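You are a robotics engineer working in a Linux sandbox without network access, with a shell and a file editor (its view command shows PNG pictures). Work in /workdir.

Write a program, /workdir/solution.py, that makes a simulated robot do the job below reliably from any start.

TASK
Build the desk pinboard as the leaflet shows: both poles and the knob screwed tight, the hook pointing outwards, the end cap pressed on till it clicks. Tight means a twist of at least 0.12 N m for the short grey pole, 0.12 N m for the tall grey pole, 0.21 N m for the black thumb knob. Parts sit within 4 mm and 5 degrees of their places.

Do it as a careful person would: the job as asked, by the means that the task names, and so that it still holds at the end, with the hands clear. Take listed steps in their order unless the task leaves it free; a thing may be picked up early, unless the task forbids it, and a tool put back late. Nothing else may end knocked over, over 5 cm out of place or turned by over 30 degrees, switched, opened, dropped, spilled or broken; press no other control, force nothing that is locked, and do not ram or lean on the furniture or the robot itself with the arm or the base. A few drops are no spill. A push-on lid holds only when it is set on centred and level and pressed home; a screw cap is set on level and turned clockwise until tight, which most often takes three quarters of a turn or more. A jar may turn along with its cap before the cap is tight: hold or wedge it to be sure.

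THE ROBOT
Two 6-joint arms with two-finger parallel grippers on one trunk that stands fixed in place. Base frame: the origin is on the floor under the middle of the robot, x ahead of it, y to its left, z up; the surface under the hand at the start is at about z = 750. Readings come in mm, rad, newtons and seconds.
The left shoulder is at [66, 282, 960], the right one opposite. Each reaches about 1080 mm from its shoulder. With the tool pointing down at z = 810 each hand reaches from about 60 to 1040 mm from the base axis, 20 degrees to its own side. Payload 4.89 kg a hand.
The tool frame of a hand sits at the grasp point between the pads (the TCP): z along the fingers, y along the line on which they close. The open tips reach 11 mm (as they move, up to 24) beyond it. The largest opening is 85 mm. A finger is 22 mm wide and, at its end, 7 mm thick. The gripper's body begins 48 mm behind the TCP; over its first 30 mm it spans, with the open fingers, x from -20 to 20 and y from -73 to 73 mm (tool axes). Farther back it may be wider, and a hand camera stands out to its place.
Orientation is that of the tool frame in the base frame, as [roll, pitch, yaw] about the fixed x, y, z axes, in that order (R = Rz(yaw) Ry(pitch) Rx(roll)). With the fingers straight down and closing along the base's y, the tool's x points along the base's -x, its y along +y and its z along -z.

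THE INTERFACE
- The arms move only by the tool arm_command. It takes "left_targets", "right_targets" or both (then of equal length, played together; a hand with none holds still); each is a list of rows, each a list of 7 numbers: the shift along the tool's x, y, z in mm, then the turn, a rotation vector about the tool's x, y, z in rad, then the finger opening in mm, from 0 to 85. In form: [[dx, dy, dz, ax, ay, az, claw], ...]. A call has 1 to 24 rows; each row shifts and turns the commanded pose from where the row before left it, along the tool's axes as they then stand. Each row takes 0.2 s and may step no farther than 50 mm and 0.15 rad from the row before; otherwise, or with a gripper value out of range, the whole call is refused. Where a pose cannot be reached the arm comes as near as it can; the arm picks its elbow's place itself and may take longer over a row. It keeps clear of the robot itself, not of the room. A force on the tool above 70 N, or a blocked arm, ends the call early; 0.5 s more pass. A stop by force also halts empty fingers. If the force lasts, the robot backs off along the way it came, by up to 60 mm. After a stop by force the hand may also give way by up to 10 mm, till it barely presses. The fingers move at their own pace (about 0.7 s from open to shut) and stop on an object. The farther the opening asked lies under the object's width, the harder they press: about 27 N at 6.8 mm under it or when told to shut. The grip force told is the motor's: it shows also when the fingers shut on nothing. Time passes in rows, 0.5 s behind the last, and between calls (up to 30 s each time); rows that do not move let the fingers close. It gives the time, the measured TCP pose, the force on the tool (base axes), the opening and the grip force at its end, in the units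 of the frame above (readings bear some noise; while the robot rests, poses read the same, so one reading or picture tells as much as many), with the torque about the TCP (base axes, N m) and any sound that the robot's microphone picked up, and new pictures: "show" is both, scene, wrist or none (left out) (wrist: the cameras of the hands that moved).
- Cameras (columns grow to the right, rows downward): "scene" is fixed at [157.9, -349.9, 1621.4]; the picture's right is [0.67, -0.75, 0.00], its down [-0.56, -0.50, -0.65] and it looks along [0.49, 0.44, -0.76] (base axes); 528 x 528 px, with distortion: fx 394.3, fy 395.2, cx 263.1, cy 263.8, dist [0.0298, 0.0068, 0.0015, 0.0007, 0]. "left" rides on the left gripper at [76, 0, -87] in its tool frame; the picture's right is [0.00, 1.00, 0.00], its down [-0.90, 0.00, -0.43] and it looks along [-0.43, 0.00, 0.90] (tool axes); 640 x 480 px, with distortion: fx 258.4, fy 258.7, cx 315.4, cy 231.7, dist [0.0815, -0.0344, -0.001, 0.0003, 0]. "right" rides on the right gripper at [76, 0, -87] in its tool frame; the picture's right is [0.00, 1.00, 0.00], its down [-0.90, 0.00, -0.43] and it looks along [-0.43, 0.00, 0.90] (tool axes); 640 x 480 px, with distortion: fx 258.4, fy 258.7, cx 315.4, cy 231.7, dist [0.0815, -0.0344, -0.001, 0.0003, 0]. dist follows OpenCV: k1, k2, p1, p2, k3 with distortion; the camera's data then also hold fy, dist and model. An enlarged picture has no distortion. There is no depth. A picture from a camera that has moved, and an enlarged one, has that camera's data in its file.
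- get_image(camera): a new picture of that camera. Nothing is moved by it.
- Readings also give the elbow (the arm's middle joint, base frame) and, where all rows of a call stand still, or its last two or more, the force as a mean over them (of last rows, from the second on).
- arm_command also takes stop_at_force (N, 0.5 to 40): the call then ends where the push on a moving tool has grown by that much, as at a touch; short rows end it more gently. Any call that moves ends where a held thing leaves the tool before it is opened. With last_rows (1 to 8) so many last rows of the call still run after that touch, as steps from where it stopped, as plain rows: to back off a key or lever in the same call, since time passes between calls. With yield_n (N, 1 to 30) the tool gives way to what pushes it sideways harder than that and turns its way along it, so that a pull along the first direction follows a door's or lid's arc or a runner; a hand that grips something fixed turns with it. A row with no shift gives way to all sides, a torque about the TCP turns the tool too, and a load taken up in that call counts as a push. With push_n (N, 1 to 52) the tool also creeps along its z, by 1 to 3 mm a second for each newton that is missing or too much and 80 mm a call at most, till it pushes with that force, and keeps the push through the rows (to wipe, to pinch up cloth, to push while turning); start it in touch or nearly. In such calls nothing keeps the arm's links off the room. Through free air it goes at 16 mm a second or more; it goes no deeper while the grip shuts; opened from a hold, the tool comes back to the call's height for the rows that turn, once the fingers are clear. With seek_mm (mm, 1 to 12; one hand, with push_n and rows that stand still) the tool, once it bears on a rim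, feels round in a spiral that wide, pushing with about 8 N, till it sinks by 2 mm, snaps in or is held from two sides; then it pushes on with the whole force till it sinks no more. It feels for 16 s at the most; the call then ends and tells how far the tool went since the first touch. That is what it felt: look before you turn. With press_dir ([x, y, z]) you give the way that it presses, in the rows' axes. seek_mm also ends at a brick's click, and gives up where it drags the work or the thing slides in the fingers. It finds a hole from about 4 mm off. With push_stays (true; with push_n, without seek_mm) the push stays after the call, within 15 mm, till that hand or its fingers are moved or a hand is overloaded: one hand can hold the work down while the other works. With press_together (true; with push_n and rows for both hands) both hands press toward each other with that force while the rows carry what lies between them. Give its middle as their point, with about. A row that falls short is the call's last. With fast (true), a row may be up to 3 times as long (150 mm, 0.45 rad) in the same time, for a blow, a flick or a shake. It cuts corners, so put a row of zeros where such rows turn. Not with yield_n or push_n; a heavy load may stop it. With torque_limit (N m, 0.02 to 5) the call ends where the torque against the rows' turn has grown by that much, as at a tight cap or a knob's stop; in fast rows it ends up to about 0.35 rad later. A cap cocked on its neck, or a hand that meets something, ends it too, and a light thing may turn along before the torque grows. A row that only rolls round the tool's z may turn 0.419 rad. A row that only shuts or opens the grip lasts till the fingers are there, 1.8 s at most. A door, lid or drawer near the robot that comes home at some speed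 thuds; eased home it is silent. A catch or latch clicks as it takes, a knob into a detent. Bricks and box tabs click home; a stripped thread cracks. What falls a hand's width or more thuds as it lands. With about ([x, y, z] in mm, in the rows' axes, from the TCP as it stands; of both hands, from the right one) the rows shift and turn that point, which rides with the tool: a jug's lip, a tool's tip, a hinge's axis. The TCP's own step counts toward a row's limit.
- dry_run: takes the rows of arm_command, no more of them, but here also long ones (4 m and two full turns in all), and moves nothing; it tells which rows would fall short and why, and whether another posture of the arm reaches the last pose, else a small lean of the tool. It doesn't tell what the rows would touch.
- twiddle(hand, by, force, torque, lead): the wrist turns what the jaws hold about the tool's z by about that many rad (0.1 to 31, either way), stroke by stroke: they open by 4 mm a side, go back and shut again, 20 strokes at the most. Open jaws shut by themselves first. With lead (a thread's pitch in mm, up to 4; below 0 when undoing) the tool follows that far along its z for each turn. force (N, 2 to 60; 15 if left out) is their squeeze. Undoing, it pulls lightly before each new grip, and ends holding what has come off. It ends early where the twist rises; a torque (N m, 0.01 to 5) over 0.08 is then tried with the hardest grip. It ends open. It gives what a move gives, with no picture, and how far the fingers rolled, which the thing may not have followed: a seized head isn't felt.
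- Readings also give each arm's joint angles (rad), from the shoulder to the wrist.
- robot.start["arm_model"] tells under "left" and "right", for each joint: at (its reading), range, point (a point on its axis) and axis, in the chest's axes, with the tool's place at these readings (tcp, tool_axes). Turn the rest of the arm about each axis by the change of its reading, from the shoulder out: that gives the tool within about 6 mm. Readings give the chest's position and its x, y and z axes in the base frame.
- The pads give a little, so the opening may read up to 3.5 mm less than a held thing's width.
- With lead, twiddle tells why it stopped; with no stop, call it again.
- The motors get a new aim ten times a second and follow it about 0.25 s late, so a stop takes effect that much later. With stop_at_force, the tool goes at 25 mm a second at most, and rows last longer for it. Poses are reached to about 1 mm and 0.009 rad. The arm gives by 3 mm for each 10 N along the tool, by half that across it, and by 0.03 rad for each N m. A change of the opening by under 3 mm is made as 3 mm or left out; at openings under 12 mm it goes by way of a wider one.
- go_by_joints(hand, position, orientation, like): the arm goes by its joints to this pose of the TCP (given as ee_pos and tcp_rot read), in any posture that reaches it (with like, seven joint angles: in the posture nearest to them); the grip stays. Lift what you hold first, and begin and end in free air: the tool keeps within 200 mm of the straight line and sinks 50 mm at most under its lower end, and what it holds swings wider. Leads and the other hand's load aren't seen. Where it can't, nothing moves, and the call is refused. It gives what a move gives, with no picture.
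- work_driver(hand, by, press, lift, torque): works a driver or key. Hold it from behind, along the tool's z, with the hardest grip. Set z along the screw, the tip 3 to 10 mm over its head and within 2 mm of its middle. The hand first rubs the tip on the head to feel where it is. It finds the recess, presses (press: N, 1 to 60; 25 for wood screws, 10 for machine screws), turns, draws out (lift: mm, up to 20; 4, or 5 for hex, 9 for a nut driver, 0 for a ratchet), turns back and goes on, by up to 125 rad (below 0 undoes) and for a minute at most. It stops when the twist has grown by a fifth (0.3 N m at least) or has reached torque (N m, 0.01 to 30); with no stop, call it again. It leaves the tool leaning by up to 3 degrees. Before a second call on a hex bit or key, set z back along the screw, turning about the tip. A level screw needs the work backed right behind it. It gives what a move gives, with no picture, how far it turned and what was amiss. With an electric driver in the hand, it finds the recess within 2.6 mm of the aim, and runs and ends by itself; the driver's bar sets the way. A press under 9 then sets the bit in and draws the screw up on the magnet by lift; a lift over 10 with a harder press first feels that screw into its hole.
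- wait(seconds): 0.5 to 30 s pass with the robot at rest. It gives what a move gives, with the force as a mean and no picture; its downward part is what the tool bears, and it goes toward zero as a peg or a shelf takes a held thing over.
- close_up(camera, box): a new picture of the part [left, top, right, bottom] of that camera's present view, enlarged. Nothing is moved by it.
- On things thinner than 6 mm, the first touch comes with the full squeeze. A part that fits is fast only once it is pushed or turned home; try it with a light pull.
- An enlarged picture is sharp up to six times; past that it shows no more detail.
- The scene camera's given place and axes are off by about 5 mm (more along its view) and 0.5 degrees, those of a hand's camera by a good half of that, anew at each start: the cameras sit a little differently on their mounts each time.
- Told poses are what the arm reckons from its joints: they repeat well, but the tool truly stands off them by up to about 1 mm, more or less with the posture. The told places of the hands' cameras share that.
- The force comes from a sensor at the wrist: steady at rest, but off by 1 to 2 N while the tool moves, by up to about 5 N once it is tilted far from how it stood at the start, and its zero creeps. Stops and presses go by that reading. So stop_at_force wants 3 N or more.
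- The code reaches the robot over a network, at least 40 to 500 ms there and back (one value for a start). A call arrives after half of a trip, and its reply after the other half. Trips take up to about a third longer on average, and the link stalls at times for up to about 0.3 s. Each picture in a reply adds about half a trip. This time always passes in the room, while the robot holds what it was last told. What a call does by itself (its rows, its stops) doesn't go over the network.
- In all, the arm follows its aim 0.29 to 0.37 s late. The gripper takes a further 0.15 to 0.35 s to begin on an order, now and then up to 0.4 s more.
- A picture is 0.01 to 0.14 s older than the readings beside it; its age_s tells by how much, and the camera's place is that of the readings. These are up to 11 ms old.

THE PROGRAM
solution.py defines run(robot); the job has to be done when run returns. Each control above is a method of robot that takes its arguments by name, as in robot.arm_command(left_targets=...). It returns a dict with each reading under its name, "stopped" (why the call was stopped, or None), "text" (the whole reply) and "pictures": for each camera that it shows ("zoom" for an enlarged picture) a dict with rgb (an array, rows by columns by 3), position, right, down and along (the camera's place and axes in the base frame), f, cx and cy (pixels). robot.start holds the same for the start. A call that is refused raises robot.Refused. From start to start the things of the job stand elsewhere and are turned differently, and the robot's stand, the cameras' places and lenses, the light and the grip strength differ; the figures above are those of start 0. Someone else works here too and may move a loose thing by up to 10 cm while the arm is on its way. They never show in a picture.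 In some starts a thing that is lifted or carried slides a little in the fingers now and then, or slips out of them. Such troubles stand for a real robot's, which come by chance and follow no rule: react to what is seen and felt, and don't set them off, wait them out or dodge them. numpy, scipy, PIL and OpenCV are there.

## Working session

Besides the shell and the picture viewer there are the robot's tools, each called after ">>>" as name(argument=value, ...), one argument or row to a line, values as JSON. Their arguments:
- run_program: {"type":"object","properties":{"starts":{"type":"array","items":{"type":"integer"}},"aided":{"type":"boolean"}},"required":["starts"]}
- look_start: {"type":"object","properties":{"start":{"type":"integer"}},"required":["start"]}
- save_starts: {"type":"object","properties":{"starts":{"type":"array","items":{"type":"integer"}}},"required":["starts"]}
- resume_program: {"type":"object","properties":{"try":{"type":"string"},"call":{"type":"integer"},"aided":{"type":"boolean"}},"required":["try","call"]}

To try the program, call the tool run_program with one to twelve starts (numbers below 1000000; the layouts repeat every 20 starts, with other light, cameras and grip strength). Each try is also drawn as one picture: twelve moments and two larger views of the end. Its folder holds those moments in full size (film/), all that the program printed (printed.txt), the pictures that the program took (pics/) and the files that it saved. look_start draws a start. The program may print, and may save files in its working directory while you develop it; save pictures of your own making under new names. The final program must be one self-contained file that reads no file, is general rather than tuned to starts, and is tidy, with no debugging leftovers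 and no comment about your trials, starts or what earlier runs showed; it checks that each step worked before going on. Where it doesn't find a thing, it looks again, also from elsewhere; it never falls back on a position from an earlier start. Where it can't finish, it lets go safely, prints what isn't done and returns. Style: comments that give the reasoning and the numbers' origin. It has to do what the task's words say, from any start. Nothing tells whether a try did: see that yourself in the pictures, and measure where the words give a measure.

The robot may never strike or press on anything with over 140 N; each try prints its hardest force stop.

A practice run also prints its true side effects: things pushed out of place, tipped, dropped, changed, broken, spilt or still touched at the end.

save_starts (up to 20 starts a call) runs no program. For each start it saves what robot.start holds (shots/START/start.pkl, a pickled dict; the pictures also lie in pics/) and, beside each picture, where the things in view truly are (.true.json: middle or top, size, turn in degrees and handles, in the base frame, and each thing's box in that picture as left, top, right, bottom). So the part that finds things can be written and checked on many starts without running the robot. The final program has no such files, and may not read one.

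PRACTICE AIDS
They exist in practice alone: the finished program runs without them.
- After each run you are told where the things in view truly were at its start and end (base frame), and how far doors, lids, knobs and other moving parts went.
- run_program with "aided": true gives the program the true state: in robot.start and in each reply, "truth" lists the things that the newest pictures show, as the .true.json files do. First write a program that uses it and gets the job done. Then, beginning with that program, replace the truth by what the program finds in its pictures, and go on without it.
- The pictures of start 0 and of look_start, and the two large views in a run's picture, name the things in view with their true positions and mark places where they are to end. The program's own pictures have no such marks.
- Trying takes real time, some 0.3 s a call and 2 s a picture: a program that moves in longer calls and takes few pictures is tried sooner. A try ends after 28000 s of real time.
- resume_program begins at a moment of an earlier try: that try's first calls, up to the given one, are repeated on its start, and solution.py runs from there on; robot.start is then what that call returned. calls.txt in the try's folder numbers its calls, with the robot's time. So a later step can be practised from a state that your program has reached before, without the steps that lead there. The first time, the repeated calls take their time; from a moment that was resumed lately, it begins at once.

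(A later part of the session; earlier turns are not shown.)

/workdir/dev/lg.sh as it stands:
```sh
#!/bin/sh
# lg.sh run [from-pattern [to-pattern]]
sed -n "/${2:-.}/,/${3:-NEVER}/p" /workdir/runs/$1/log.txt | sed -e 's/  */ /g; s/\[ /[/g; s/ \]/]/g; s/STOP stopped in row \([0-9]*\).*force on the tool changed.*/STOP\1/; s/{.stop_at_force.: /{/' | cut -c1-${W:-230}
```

```bash
cd /workdir; W=200 sh dev/lg.sh 032_start7 '===== tall' '===== panel' | grep -v -E 'rough|exact' | head -90
```

```text
===== tall pole t498
 choose tall pole: right w16 grip [0. 0. 182.] lean 0 roll -0.10 at [665. -242. 756.] (0.4s)
 fit v70 tallpole_loose_part sup 0.70 n371 shift [1.7 -0.3 -0.] r[0.2 -0.2 -0.]
 [shut] t511 p[666.3 -242.8 938.7] F[-1.1 -0.2 0.4] T[0.08 -0.15 0.03] w15.9 
 lookouts left [-114. 198. 132.] [-161. -161. 132.] (1.0s)
 fit v75 tallpole_sight_part sup 0.77 n447 shift [2.3 0.9 0.4] r[-0.5 -0.6 -0.]
 SIGHT tall pole [-2. -2.4 37.4] r[0.6 0.3 105.1]
 fit v83 tallpole_sight_part sup 0.77 n433 shift [-0.3 0.1 -1.1] r[-0.1 -0.1 -0.]
 SIGHT tall pole [-0.8 -0.8 38.9] r[0.1 0.2 105.1]
 w [-0.21 0.11 38.59] F[-0.7 -0.5 -1.2] T[0.04 -0.11 0.02]
 [right n12 {6} miss13.3] t547 p[795.7 -78.8 976.2] F[-6.1 -3.3 0.3] T[-0.02 -0.03 0.] w15.6 rel [1.7 -1.6 26.2] r[-0.2 0.2 105.] STOP7
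 fit v91 tallpole_sight_part sup 0.75 n442 shift [2.9 0.4 1.4] r[0.1 -0.7 0.]
 SIGHT tall pole [-0.2 -0.5 36.9] r[0.7 -0.5 105.1]
 fit v99 tallpole_sight_part sup 0.77 n425 shift [-0.1 0.4 -0.9] r[0.1 -0.1 0.]
 SIGHT tall pole [-0.4 -0. 39.2] r[0. -0.1 105.1]
 w [-0.53 -0.02 39.33] F[-1.1 -0.6 -0.4] T[0.06 -0.16 0.01]
 [right n12 {6} miss13.1] t574 p[797.8 -78.4 976.3] F[-5.8 -3.4 0.3] T[0.13 -0.05 0.02] w15.6 rel [2.1 -2.2 26.] r[-0.3 0. 105.1] STOP8
 fit v107 tallpole_sight_part sup 0.78 n419 shift [2.3 0.3 -1.8] r[-0.2 -0.8 -0.]
 SIGHT tall pole [-0.8 -0.7 40.2] r[0.7 -0.4 105.1]
 fit v115 tallpole_sight_part sup 0.76 n419 shift [0.3 -0.2 -1.1] r[-0. -0.1 0.]
 SIGHT tall pole [-0.3 -0.1 39.] r[0.1 0. 105.1]
 w [0.33 0.9 38.54] F[-1.1 -0.6 -0.3] T[0.05 -0.17 0.02]
 [right n12 {6} miss23.9] t600 p[802.2 -76.6 984.3] F[-0.8 -0.4 1.2] T[0.05 -0.16 0.02] w15.6 rel [0. 1. 36.9] r[0.2 -0.1 105.1] STOP4
 fit v123 tallpole_sight_part sup 0.75 n421 shift [0.2 -0.1 -0.8] r[-0. 0. 0.]
 SIGHT tall pole [0.2 0.6 38.4] r[0.1 0. 105.1]
 w [-0.28 -1.03 38.51] F[-0.5 -1. -1.] T[0.09 -0.08 0.02]
 [right n12 {6} miss17.0] t616 p[800. -78.1 976.4] F[-5.6 -5.5 0.3] T[-0.02 -0.04 0.01] w15.6 rel [2. -2.3 29.8] r[-0.1 0.1 105.] STOP6
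 fit v131 tallpole_sight_part sup 0.74 n422 shift [2.6 0.1 -0.9] r[0.1 -0.8 0.]
 SIGHT tall pole [-1. -0.7 38.8] r[0.9 -0.6 105.1]
 fit v139 tallpole_sight_part sup 0.75 n430 shift [-0.1 0.5 -0.5] r[-0.1 0.1 0.]
 SIGHT tall pole [0.6 -0.9 38.2] r[-0.2 0.3 105.]
 w [0.43 -0.21 37.98] F[-0.8 -0.3 -0.8] T[0.08 -0.05 0.]
 [right n12 {6} miss18.4] t642 p[803.6 -77.6 976.4] F[-6.2 -1.4 0.] T[-0.05 -0.11 0.01] w15.6 rel [2.2 -2.4 31.4] r[-0.5 0.4 105.1] STOP5
 fit v147 tallpole_sight_part sup 0.73 n430 shift [3.2 0.8 0.8] r[-0.1 -1. -0.]
 SIGHT tall pole [0.1 -0.9 37.5] r[0.7 -0.3 105.1]
 fit v155 tallpole_sight_part sup 0.75 n430 shift [-0.1 0. 0.3] r[-0. 0.1 0.]
 SIGHT tall pole [-0.8 -0.2 37.5] r[-0.1 0.2 105.]
 w [-0.82 -0.08 37.56] F[-0.8 -1.6 -0.6] T[0.2 -0.12 0.01]
 [right n11 {6} miss17.6] t667 p[808.1 -77. 976.4] F[-5.6 -3.1 0.] T[-0.07 0.01 0.] w15.9 rel [1.7 -0.4 30.5] r[-0.3 0.2 105.] STOP5
 fit v163 tallpole_sight_part sup 0.75 n420 shift [3.4 0.9 -0.4] r[0.1 -0.6 -0.]
 SIGHT tall pole [-1. -0.6 38.7] r[0.4 -0.3 105.1]
 fit v171 tallpole_sight_part sup 0.76 n419 shift [-4.4 1.5 0.4] r[0.4 0.8 0.]
 SIGHT tall pole [-0.2 0.2 37.] r[-1.2 0.3 105.]
 fit v179 tallpole_sight_part sup 0.75 n417 shift [0.6 0.3 0.2] r[0.1 -0.5 0.]
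 SIGHT tall pole [-0.2 -1.2 38.] r[0.3 -0.3 105.1]
 w [-0.16 -1.2 38.04] F[-0.8 -0.6 -0.5] T[0.06 -0.13 0.01]
 [right n12 {6} miss17.4] t704 p[807.8 -77.4 976.5] F[4. 1.4 -2.5] T[0.1 -0.15 0.02] w15.6 rel [-1.7 2.4 30.2] r[0.8 -0.6 105.1] STOP6
 fit v187 tallpole_sight_part sup 0.73 n419 shift [4.7 -1.4 -0.6] r[-0.1 -1.4 -0.]
 SIGHT tall pole [1.4 -1.5 39.] r[1.4 -1.1 105.1]
 fit v195 tallpole_sight_part sup 0.74 n422 shift [-0.2 -0.3 0.4] r[-0.2 0.2 0.]
 SIGHT tall pole [0.9 -0.1 37.9] r[-0.3 0.6 105.1]
 fit v203 tallpole_sight_part sup 0.75 n421 shift [-1.8 0.3 0.6] r[-0. 0.5 0.]
 SIGHT tall pole [0.4 0.6 37.5] r[-0.6 0.6 105.1]
 fit v211 tallpole_sight_part sup 0.76 n421 shift [-1.6 0.6 0.3] r[0.1 0.5 -0.]
 SIGHT tall pole [1.4 0.4 37.5] r[-1. 0.3 105.]
 w [0.67 0.98 37.5] F[-0.9 -0.4 -1.3] T[0.03 -0.14 0.]
 [right n11 {6} miss16.6] t750 p[811.1 -76.5 976.2] F[-5.4 -2.7 -0.1] T[0.02 0.01 0.01] w15.9 rel [1.6 -0.9 29.7] r[-1.3 0.5 105.] STOP5
PRINT Setback: the tall pole does not find its way over the rim
 w [1. 1.46 38.3] F[-1.4 -0.3 -1.2] T[0.02 -0.2 0.]
SURVEY v215 22s missing: ['tall pole', 'spacer', 'leaflet', 'wiper', 'cards'] 
===== tall pole t803
 lookouts left [0. 298. 170.] [-220. -59. 132.] (1.1s)
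 fit v223 tallpole_sight_part sup 0.76 n402 shift [-10.9 -2.5 -4.8] r[-0.2 0.1 0.]
 SIGHT tall pole [-1.7 11.6 42.] r[0.3 0.4 104.9]
 fit v231 tallpole_sight_part sup 0.80 n426 shift [0.4 -0.4 0.3] r[0.1 -2.8 -0.]
 SIGHT tall pole [-3.4 8.4 37.6] r[3. -1.7 105.]
 fit v239 tallpole_sight_part sup 0.81 n434 shift [0.8 -0.1 1.4] r[-0.1 -3.1 0.]
 SIGHT tall pole [-3.2 8.1 36.7] r[3.2 -2. 105.]
 fit v247 tallpole_sight_part sup 0.79 n433 shift [0.7 0. 1.2] r[-0. -2.9 0.]
 SIGHT tall pole [-4.2 8.1 37.1] r[3.2 -1.8 105.1]
 w [1. -0.2 36.45] F[-0.2 -0.7 -0.7] T[0.09 -0.1 -0.02]
 [right n11 {6} miss12.5] t862 p[806. -80.3 970.8] F[-0.2 -1.2 0.6] T[0.09 -0.12 -0.02] w15.6 rel [1.2 -0.4 25.4] r[2.7 -2. 105.] STOP8
 fit v255 tallpole_sight_part sup 0.79 n432 shift [1.3 0.1 0.9] r[-0. -3.7 -0.]
 SIGHT tall pole [-1.7 9. 37.2] r[6.1 -4.3 105.]
 [right n4 {} miss8.5] t874 p[808.2 -78.7 983.8] F[-1.4 -0.9 0.] T[0.09 -0.16 0.] w15.6 rel [-2.1 7.4 38.1] r[4.9 -3.5 105.] ['right hand out of reach, approached as far as the arm can: row 2 (row 2: 
 fit v263 tallpole_sight_part sup 0.79 n436 shift [-0.2 -0.1 1.2] r[-0. 0. 0.]
 SIGHT tall pole [-2. 7.1 36.9] r[4.9 -3.4 105.]
 [right n3 {} miss8.8] t885 p[808.5 -78.7 982.5] F[-0.3 -0.6 -1.3] T[0.07 -0.13 0.] w15.6 rel [-1.5 5.5 35.5] r[4.3 -3. 105.] ['right hand out of reach, approached as far as the arm can: row 1 (row 1:
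 [left n17 {} miss13.3] t891 p[706.1 -93.5 923.1] F[0.3 -1.7 0.] T[0.11 0.08 0.21] w84.9 ['left hand out of reach, approached as far as the arm can: row 16 (row 16: the arm would meet the other arm; s
PRINT Setback: the left arm did not get there: it fell short
 [left n4 {20} miss13.1] t894 p[706.1 -93.4 925.] F[0.1 -1.6 -0.3] T[0.11 0.02 0.2] w84.9 ['left hand out of reach, approached as far as the arm can: row 1 (row 1: the arm would meet the other arm; sh
 w [-1.27 5.41 36.04] F[-0.8 -0.8 -0.8] T[0.07 -0.14 -0.01]
SURVEY v269 21s missing: ['tall pole', 'spacer', 'leaflet', 'wiper', 'cards'] 
===== tall pole t943
 lookouts left [0. 298. 170.] [-220. 59. 132.] (1.1s)
 fit v277 tallpole_sight_part sup 0.68 n455 shift [-0.3 -0.9 -9.4] r[0.6 6.9 -0.]
 SIGHT tall pole [-11.2 -13.6 49.1] r[-3. 6.3 45.2]
 [right n3 {} miss10.1] t967 p[813.5 -80.3 985.8] F[0.8 -1.8 17.3] T[-0.03 -0.11 -0.01] w15.6 rel [0.9 1.9 48.] r[0.4 -0.2 45.3] 
 fit v285 tallpole_sight_part sup 0.72 n396 shift [-2.5 0.9 -3.4] r[1. 7.4 -0.]
 SIGHT tall pole [-10.9 -13. 52.9] r[-3.5 6.5 45.3]
```

```bash
cd /workdir; ls; wc -l src/*
```

```text
build.sh
dev
pics
runs
shots
solution.py
src
start0
tab.py
   224 src/10_geometry.py
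    78 src/20_parts.py
   147 src/25_kit.py
   227 src/30_fit.py
   197 src/40_arm.py
   186 src/45_scan.py
   129 src/50_plan.py
   154 src/55_desk.py
   166 src/58_survey.py
    61 src/62_witness.py
   119 src/65_fork.py
   423 src/70_build.py
  2111 total
```

```bash
cd /workdir; cat src/70_build.py
```

```text
# ======================================================================================
# The job
# ======================================================================================

# The holes have 0.6 to 1 mm of play. Where two tries at the measured place fail, the
# next ones go round it.
PECKS = [(0, 0)] * 2 + [(radius * math.cos(2.4 * k), radius * math.sin(2.4 * k))
                        for k, radius in enumerate(np.linspace(0.6, 1.6, 6))]

Choice = namedtuple("Choice", "arm width grip pose goal")


def wide(width):
    """The opening with which the fingers come down round a part."""
    return min(width + 22, 85)


class Job(Desk):
    def __init__(self, robot):
        super().__init__(robot)
        self.surveyor = Surveyor(self)
        self.taken_from = None

    # ---- taking a part ----

    def best_grip(self, part, goal, bodies):
        """The arm, the grip and the part's turns that suit both ends of its way."""
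        choices = {}

        def cost(option):
            arm, width, grip = option
            points = apply(grip, hand_balls(round(width) + 4)[0])
            if min(solid.distance(points).min() for solid in part.solids) < 0.5:
                return math.inf
            take, pose = best_spin(arm, part.spins, part.pose, grip, HOVER, wide(width), bodies[arm])
            if pose is None:
                return math.inf
            put, end = best_spin(arm, part.fits, goal, grip, part.over, width + 12, bodies[arm])
            if end is not None and part.solids is PANEL:
                put += min(Fork(self, arm, part, end).cost(grip), 5)
            choices[id(option)] = Choice(arm, width, grip, pose, end)
            return take + put

        options = [(price, (arm, width, grip)) for price, width, grip in part.grips() for arm in self.arms]
        return choices.get(id(cheapest(options, cost)[1]))

    def choose(self, part, goal):
        """The best grip for which the ways to the part and on to the goal are clear; None if none is."""
        bodies = {arm: self.obstacles(arm, part) for arm in self.arms}
        for _ in range(6):
            choice = self.best_grip(part, goal, bodies)
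            if choice is None:
                return None
            arm, width, grip, pose, end = choice
            first, last = raised(pose @ grip, HOVER), raised(end @ grip, part.over)
            load = apply(inverse(grip), skin(part.solids, 12))
            if not clear_way(arm, arm.home, first, wide(width), bodies[arm]):
                arm.refused.append(first)
            elif not clear_way(arm, first, last, width, bodies[arm], load):
                arm.refused += [first, last]
            else:
                return choice
        return None

    def take(self, part, goal):
        """Grip a part so that it can be brought to the goal, and lift it."""
        for _ in range(4):
            choice = self.choose(part, goal)
            if choice is None:
                raise Setback(f"no grip on the {part.name} is in reach and clear of the room")
            arm, width, grip, part.pose, _ = choice
            self.travel(arm, raised(part.pose @ grip, HOVER), wide(width))
            self.measure_loose(arm, part)
            if np.linalg.norm((part.pose - choice.pose)[:3] * [30, 30, 30, 1]) < 7:
                break
        else:
            raise Setback(f"the {part.name} does not stay where it was seen")
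        self.close_round(arm, part.pose @ grip, width, part)
        # Closing has drawn the part to the middle between the pads.
        arm.part, arm.in_hand, arm.held = part, inverse(arm.pose) @ part.pose, arm.width
        arm.in_hand[1, 3] = inverse(grip)[1, 3]
        self.taken_from = part.pose
        if self.on_board(part):
            self.withdraw(arm)
        else:
            arm.lift(HOVER, 12)
        arm.check_hold()
        return arm

    def close_round(self, arm, pose, width, part):
        """Feel the way down to this pose and shut the fingers, which have to stop at this width."""
        arm.move(raised(pose, HOVER - 10))
        if arm.feel_down(HOVER - 10, 5):
            if (arm.aim - pose)[2, 3] > 3:
                raise Setback(f"the fingers met something on their way to the {part.name}")
            arm.lift(1)
        arm.grip(0)
        if abs(arm.width - width) > 4:
            arm.grip(wide(width))
            raise Setback(f"the fingers did not close on the {part.name}")

    def bring(self, arm, goal, height):
        """Carry the held part over the goal; returns the goal, turned as suits the arm."""
        part, grip = arm.part, inverse(arm.in_hand)
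        _, goal = best_spin(arm, part.fits, goal, grip, height, arm.width + 12, self.obstacles(arm))
        if goal is None:
            raise Setback(f"the {part.name} cannot be brought there as it is held")
        self.travel(arm, raised(goal @ grip, height))
        return goal

    def let_go(self, arm):
        arm.check_hold()
        arm.part.pose, arm.part = arm.pose @ arm.in_hand, None
        arm.grip(arm.width + 12)

    def put_down(self, arm, spot):
        self.bring(arm, spot, HOVER)
        arm.feel_down(HOVER + 3)
        self.let_go(arm)
        self.withdraw(arm)
        self.park(arm)

    # ---- keeping later parts within reach ----

    def hemmed_in(self):
        """The parts that could not be fitted when their turn comes, with the earlier ones in the way."""
        poses, result = [part.pose for part in self.parts], []
        for part in self.to_do():
            if self.choose(part, self.goal(part)) is None:
                result.append(part)
            part.pose = self.goal(part)
        for part, pose in zip(self.parts, poses):
            part.pose = pose
        return result

    def make_room(self):
        """Move such parts to open ground while that can still be done."""
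        hemmed_in = self.hemmed_in()
        for part in hemmed_in:
            here = part.pose
            for spot in islice(self.surveyor.free_spots(part), 5):
                part.pose = spot
                helps = set(self.hemmed_in()) <= set(hemmed_in) - {part}
                part.pose = here
                if helps and self.choose(part, spot):
                    self.put_down(self.take(part, spot), spot)
                    break

    # ---- putting a part on ----

    def put_on(self, arm):
        """Bring the held part down on its place as far as it goes by itself, and let go."""
        part = arm.part
        goal = self.bring(arm, self.goal(part), part.over)
        witness = Witness(self, self.other(arm), part, part.rims(goal), arm.bodies(goal @ inverse(arm.in_hand), 10))
        for peck in PECKS:
            self.line_up(arm, shifted(goal, (*peck, 0)), witness)
            arm.touching = True
            if part.solids is PANEL:
                return Fork(self, arm, part, goal).lower()
            free = arm.weigh()
            if self.pass_rim(arm, goal, free):
                return self.lower(arm, goal, free)
            arm.touching = False
            arm.lift(part.over - arm.height(goal), 5)
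            arm.check_hold()
        raise Setback(f"the {part.name} does not find its way over the rim")

    def line_up(self, arm, goal, witness):
        """Bring the held part's hole over its rim, and the part square to its place.

        The arm rounds its turns to 0.009 rad, which is 1.7 mm at the tall pole's foot. So
        the last correction is a mere shift, taken from pictures made after the last turn.
        """
        part = arm.part
        askew = np.clip(1.5 / (part.hull.high - part.hull.low).max(), 0.007, 0.02)
        for last in (False, False, False, True):
            # A part that slides does so along the pads, or turns between them.
            seen = witness.sight((10, 4, 12, 0.02, 0.12, 0 if part.round else 0.03), arm.pose)
            arm.in_hand = inverse(arm.pose) @ seen
            if last or np.linalg.norm(rotvec(seen[:3, :3].T @ goal[:3, :3])[:3 - part.round]) < askew:
                break
            arm.move(raised(goal, part.over) @ inverse(arm.in_hand), 5)
            arm.check_hold()
        miss = apply(goal, part.gates[0].point) - apply(seen, part.gates[0].point)
        arm.move(frame(arm.pose[:3, 3] + miss * [1, 1, 0], arm.aim[:3, :3]), 5)
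        arm.check_hold()

    def pass_rim(self, arm, goal, free):
        """Feel the way past the rim in small steps; False if the part lands on it."""
        height = arm.part.gates[0].height
        if arm.feel_down(arm.height(goal) - height):
            return False
        while arm.height(goal) > height - 4:
            arm.follow([raised(arm.aim, -1.5)])
            force, torque = arm.weigh() - free
            if force[2] > 3 or np.linalg.norm(torque[:2]) > 0.25:
                return False
        return True

    def lower(self, arm, goal, free):
        """Go on down to the seat. Where the part rubs, give way: 0.15 mm to the newton."""
        while arm.feel_down(arm.height(goal) + 2) and arm.height(goal) > arm.part.proud + 1.5:
            arm.check_hold()
            before = arm.height(goal)
            arm.lift(2)
            arm.move(shifted(arm.aim, 0.15 * (arm.weigh() - free)[0] * [1, 1, 0]))
            if arm.feel_down(4, 2) and arm.height(goal) > before - 0.7:
                break
        self.let_go(arm)

    # ---- making it fast ----

    def clear_hands(self):
        for arm in self.arms:
            self.withdraw(arm)
        for arm in self.arms:
            self.park(arm)

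    def come_over(self, part, grips, opening):
        """Bring the hand that gets there best over a part on the board; returns it and its pose on the part."""
        self.clear_hands()
        at, options = raised(self.goal(part), part.proud / 2), []
        for arm, (price, grip) in product(self.arms, grips):
            cost, pose = best_spin(arm, part.spins, at, grip, HOVER, opening, self.obstacles(arm, part))
            if pose is not None:
                options.append((price + cost, arm, pose, grip))
        if not options:
            raise Setback(f"no hand gets down on the {part.name}")
        _, arm, pose, grip = min(options, key=lambda option: option[0])
        self.travel(arm, raised(pose @ grip, HOVER), opening)
        return arm, pose, grip

    def regrip(self, part):
        """Grip a pole or the knob on its stud, along the stud's axis."""
        hold = part.holds[0]
        arm, pose, grip = self.come_over(part, [(0, grip_pose(hold, 0))], wide(hold.width))
        found = self.measure(arm, part, pose, (3, 3, 3, 0.05, 0.05, 0))
        if found.support < 0.45:
            raise Setback(f"the {part.name} is not on its stud")
        self.close_round(arm, shifted(pose, (found.pose - pose)[:3, 3]) @ grip, hold.width, part)
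        return arm

    def screw(self, arm, part):
        """Turn the part till it takes half as much again as the task asks for, twice in a row."""
        tight = 0
        for _ in range(8):
            reply = self.robot.twiddle(hand=arm.hand, by=31, force=15, torque=1.5 * part.twist, lead=1)
            arm.read(reply)
            arm.aim, arm.opening = arm.pose, arm.width
            stopped = reply["stopped"] or ""
            tight = tight + 1 if "rose to the torque" in stopped or "turns too hard" in stopped else 0
            if tight == 2 or stopped and not tight:
                break
        arm.grip(part.holds[0].width + 14)
        if tight < 2:
            raise Setback(f"the {part.name} does not come tight")

    def fingertips_on(self, part):
        """Touch the middle of a part's top with shut fingers."""
        hold = Hold(0, 0, part.hull.high[2], 0, 0)
        grips = [(2 * abs(lean), grip_pose(hold._replace(heading=side), lean))
                 for lean in LEANS[:7] for side in ((0,) if part.round else (math.pi / 2, 0))]
        arm, _, _ = self.come_over(part, grips, 0)
        arm.touching = True
        arm.lift(20 - HOVER)
        if not arm.feel_down(26 + part.proud, 2):
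            raise Setback(f"the {part.name} is not felt at its place")
        return arm

    def click(self, part):
        """Press the cap harder and harder till it is heard to snap home."""
        arm = self.fingertips_on(part)
        for push in (20, 35, 50):
            arm.follow([arm.aim] * 10, push_n=push, press_dir=[*map(float, -arm.aim[2, :3])])
            if self.snapped():
                break
        arm.lift(10, 5)
        if not self.snapped():
            raise Setback("the end cap does not click")

    def snapped(self):
        return any(arm.snapped for arm in self.arms)

    def inspect(self, part):
        """Measure the part on the board. The task allows 4 mm and 5 degrees; what is screwed or
        pressed home has to be down to within 2.5 mm. A doubt is checked by the other camera."""
        goal = self.goal(part)
        for arm in sorted(self.arms, key=lambda arm: -arm.side * goal[1, 3]):
            self.clear_hands()
            part.pose = goal
            with suppress(Setback):
                witness = Witness(self, arm, part, part.rims(raised(goal, 5 - part.gates[0].height)))
                part.pose = witness.sight((4, 4, 15, 0.06, 0.06, 0 if part.round else 0.15))
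                off = inverse(goal) @ part.pose
                # The hook droops by up to 7 degrees in its play, till the cap holds it down.
                turns = np.degrees(rotvec(off[:3, :3])) * [1, 0.5 if part.solids is HOOK else 1, 1]
                if (np.linalg.norm(off[:3, 3]) < 3.5 and off[2, 3] < (2.5 if part.proud else 3.5)
                        and np.linalg.norm(turns) < 4.5):
                    return arm
        raise Setback(f"the {part.name} does not sit at its place")

    def fit_on(self, part):
        """Do what is left to do for this part."""
        arm = next((arm for arm in self.arms if arm.part), None)
        if arm is None and self.loose(part):
            for arm in self.arms:
                arm.snapped = False
            arm = self.take(part, self.goal(part))
        coaxial = False
        if arm:
            self.put_on(arm)
            coaxial = (arm.in_hand[2, 2] < -0.9997 and np.linalg.norm(arm.in_hand[:2, 3]) < 2
                       and abs(arm.held - part.holds[0].width) < 4)
        if part.twist:
            self.screw(arm if coaxial else self.regrip(part), part)
        elif part.solids is CAP:
            self.click(part)
        elif part.solids is PANEL:   # friction may have kept it from sinking all the way
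            self.fingertips_on(part)
        witness = self.inspect(part)
        self.built.append(part)
        if part.twist:   # screwing may turn the whole board a little
            board = self.board()
            view = self.view(witness, apply(board.pose, board.hull.skin(40)))
            found = self.fit(board.solids, board.pose, [view], [self.base] + self.built, (3, 3, 0, 0, 0, 0.01))
            if found.support > SEEN:
                self.move_board(found.pose)
        self.park(witness)

    def loose(self, part):
        """Whether the part has to be taken: it is not on the board, or hangs too high to be made fast."""
        if not self.on_board(part):
            return True
        height = (part.pose - self.goal(part))[2, 3]
        return height > part.proud + 3 and part.solids is not PANEL or not part.round and abs(
            math.sin(heading(part.pose) - heading(self.base.pose))) > 0.07

    # ---- when a step fails ----

    def recover(self):
        """Bring both hands out and home, and find out how things stand now."""
        for arm in self.arms:
            arm.weigh()
            arm.aim = arm.pose
            if arm.part and abs(arm.width - arm.held) > 2:
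                self.find_in_hand(arm)
            elif not arm.part and arm.width > arm.opening + 1:
                arm.grip(arm.width + 12)
            self.withdraw(arm)
        if not self.surveyor.calibrated:
            return
        held = [arm.part for arm in self.arms]
        self.surveyor.survey([self.base] + [part for part in self.to_do()[:1] if part not in held
                                            and (part.pose is None or not self.on_board(part))])

    def find_in_hand(self, arm):
        """The fingers have closed further: the part is gone, or they have caught it higher up."""
        part = arm.part
        part.astray = True
        if arm.width > 3:
            pose = arm.pose @ arm.in_hand
            view = self.view(arm, apply(raised(pose, -20), part.hull.skin(40)))
            found = max((self.fit(part.solids, raised(pose, -drop), [view], [part], (6, 3, 6, 0.05, 0.15, 0),
                                  about=arm.pose) for drop in range(0, 51, 10)), key=lambda found: found.support)
            if found.support > 0.45:
                arm.in_hand, arm.held = inverse(arm.pose) @ found.pose, arm.width
                return
            arm.feel_down(arm.aim[2, 3] - TABLE - 30)
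            arm.grip(arm.width + 12)
        arm.part = part.pose = None

    def persist(self, step, *arguments):
        """Try a step till it works, with a look at how things stand after each setback."""
        for attempt in range(6):
            try:
                if attempt:
                    self.recover()
                return step(*arguments)
            except (Setback, self.robot.Refused) as trouble:
                print(f"Setback: {trouble}")
        raise Setback("it failed six times")

    def prepare(self):
        if self.top is None:
            self.surveyor.find_desk()
        if not self.surveyor.calibrated:
            self.surveyor.calibrate()
        self.surveyor.survey([self.base] + self.parts)

    def build(self):
        self.persist(self.prepare)
        for part in self.parts:
            if part.solids in (LEDGE, PANEL):
                self.persist(self.make_room)
            self.persist(self.fit_on, part)

    def finish(self):
        """Put back what a hand still holds, and take both hands clear."""
        for arm in self.arms:
            with suppress(Setback, self.robot.Refused):
                self.withdraw(arm)
                if arm.part:
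                    self.put_down(arm, self.taken_from)
            with suppress(Setback, self.robot.Refused):
                if arm.part:
                    arm.feel_down(arm.aim[2, 3] - TABLE)
                    self.let_go(arm)
                    self.withdraw(arm)
                self.park(arm)


def run(robot):
    job = Job(robot)
    try:
        job.build()
        print("The pinboard is built.")
    except Setback as trouble:
        print(f"Giving up, as {trouble}. Not done: " + ", ".join(part.name for part in job.to_do()))
    finally:
        job.finish()
```

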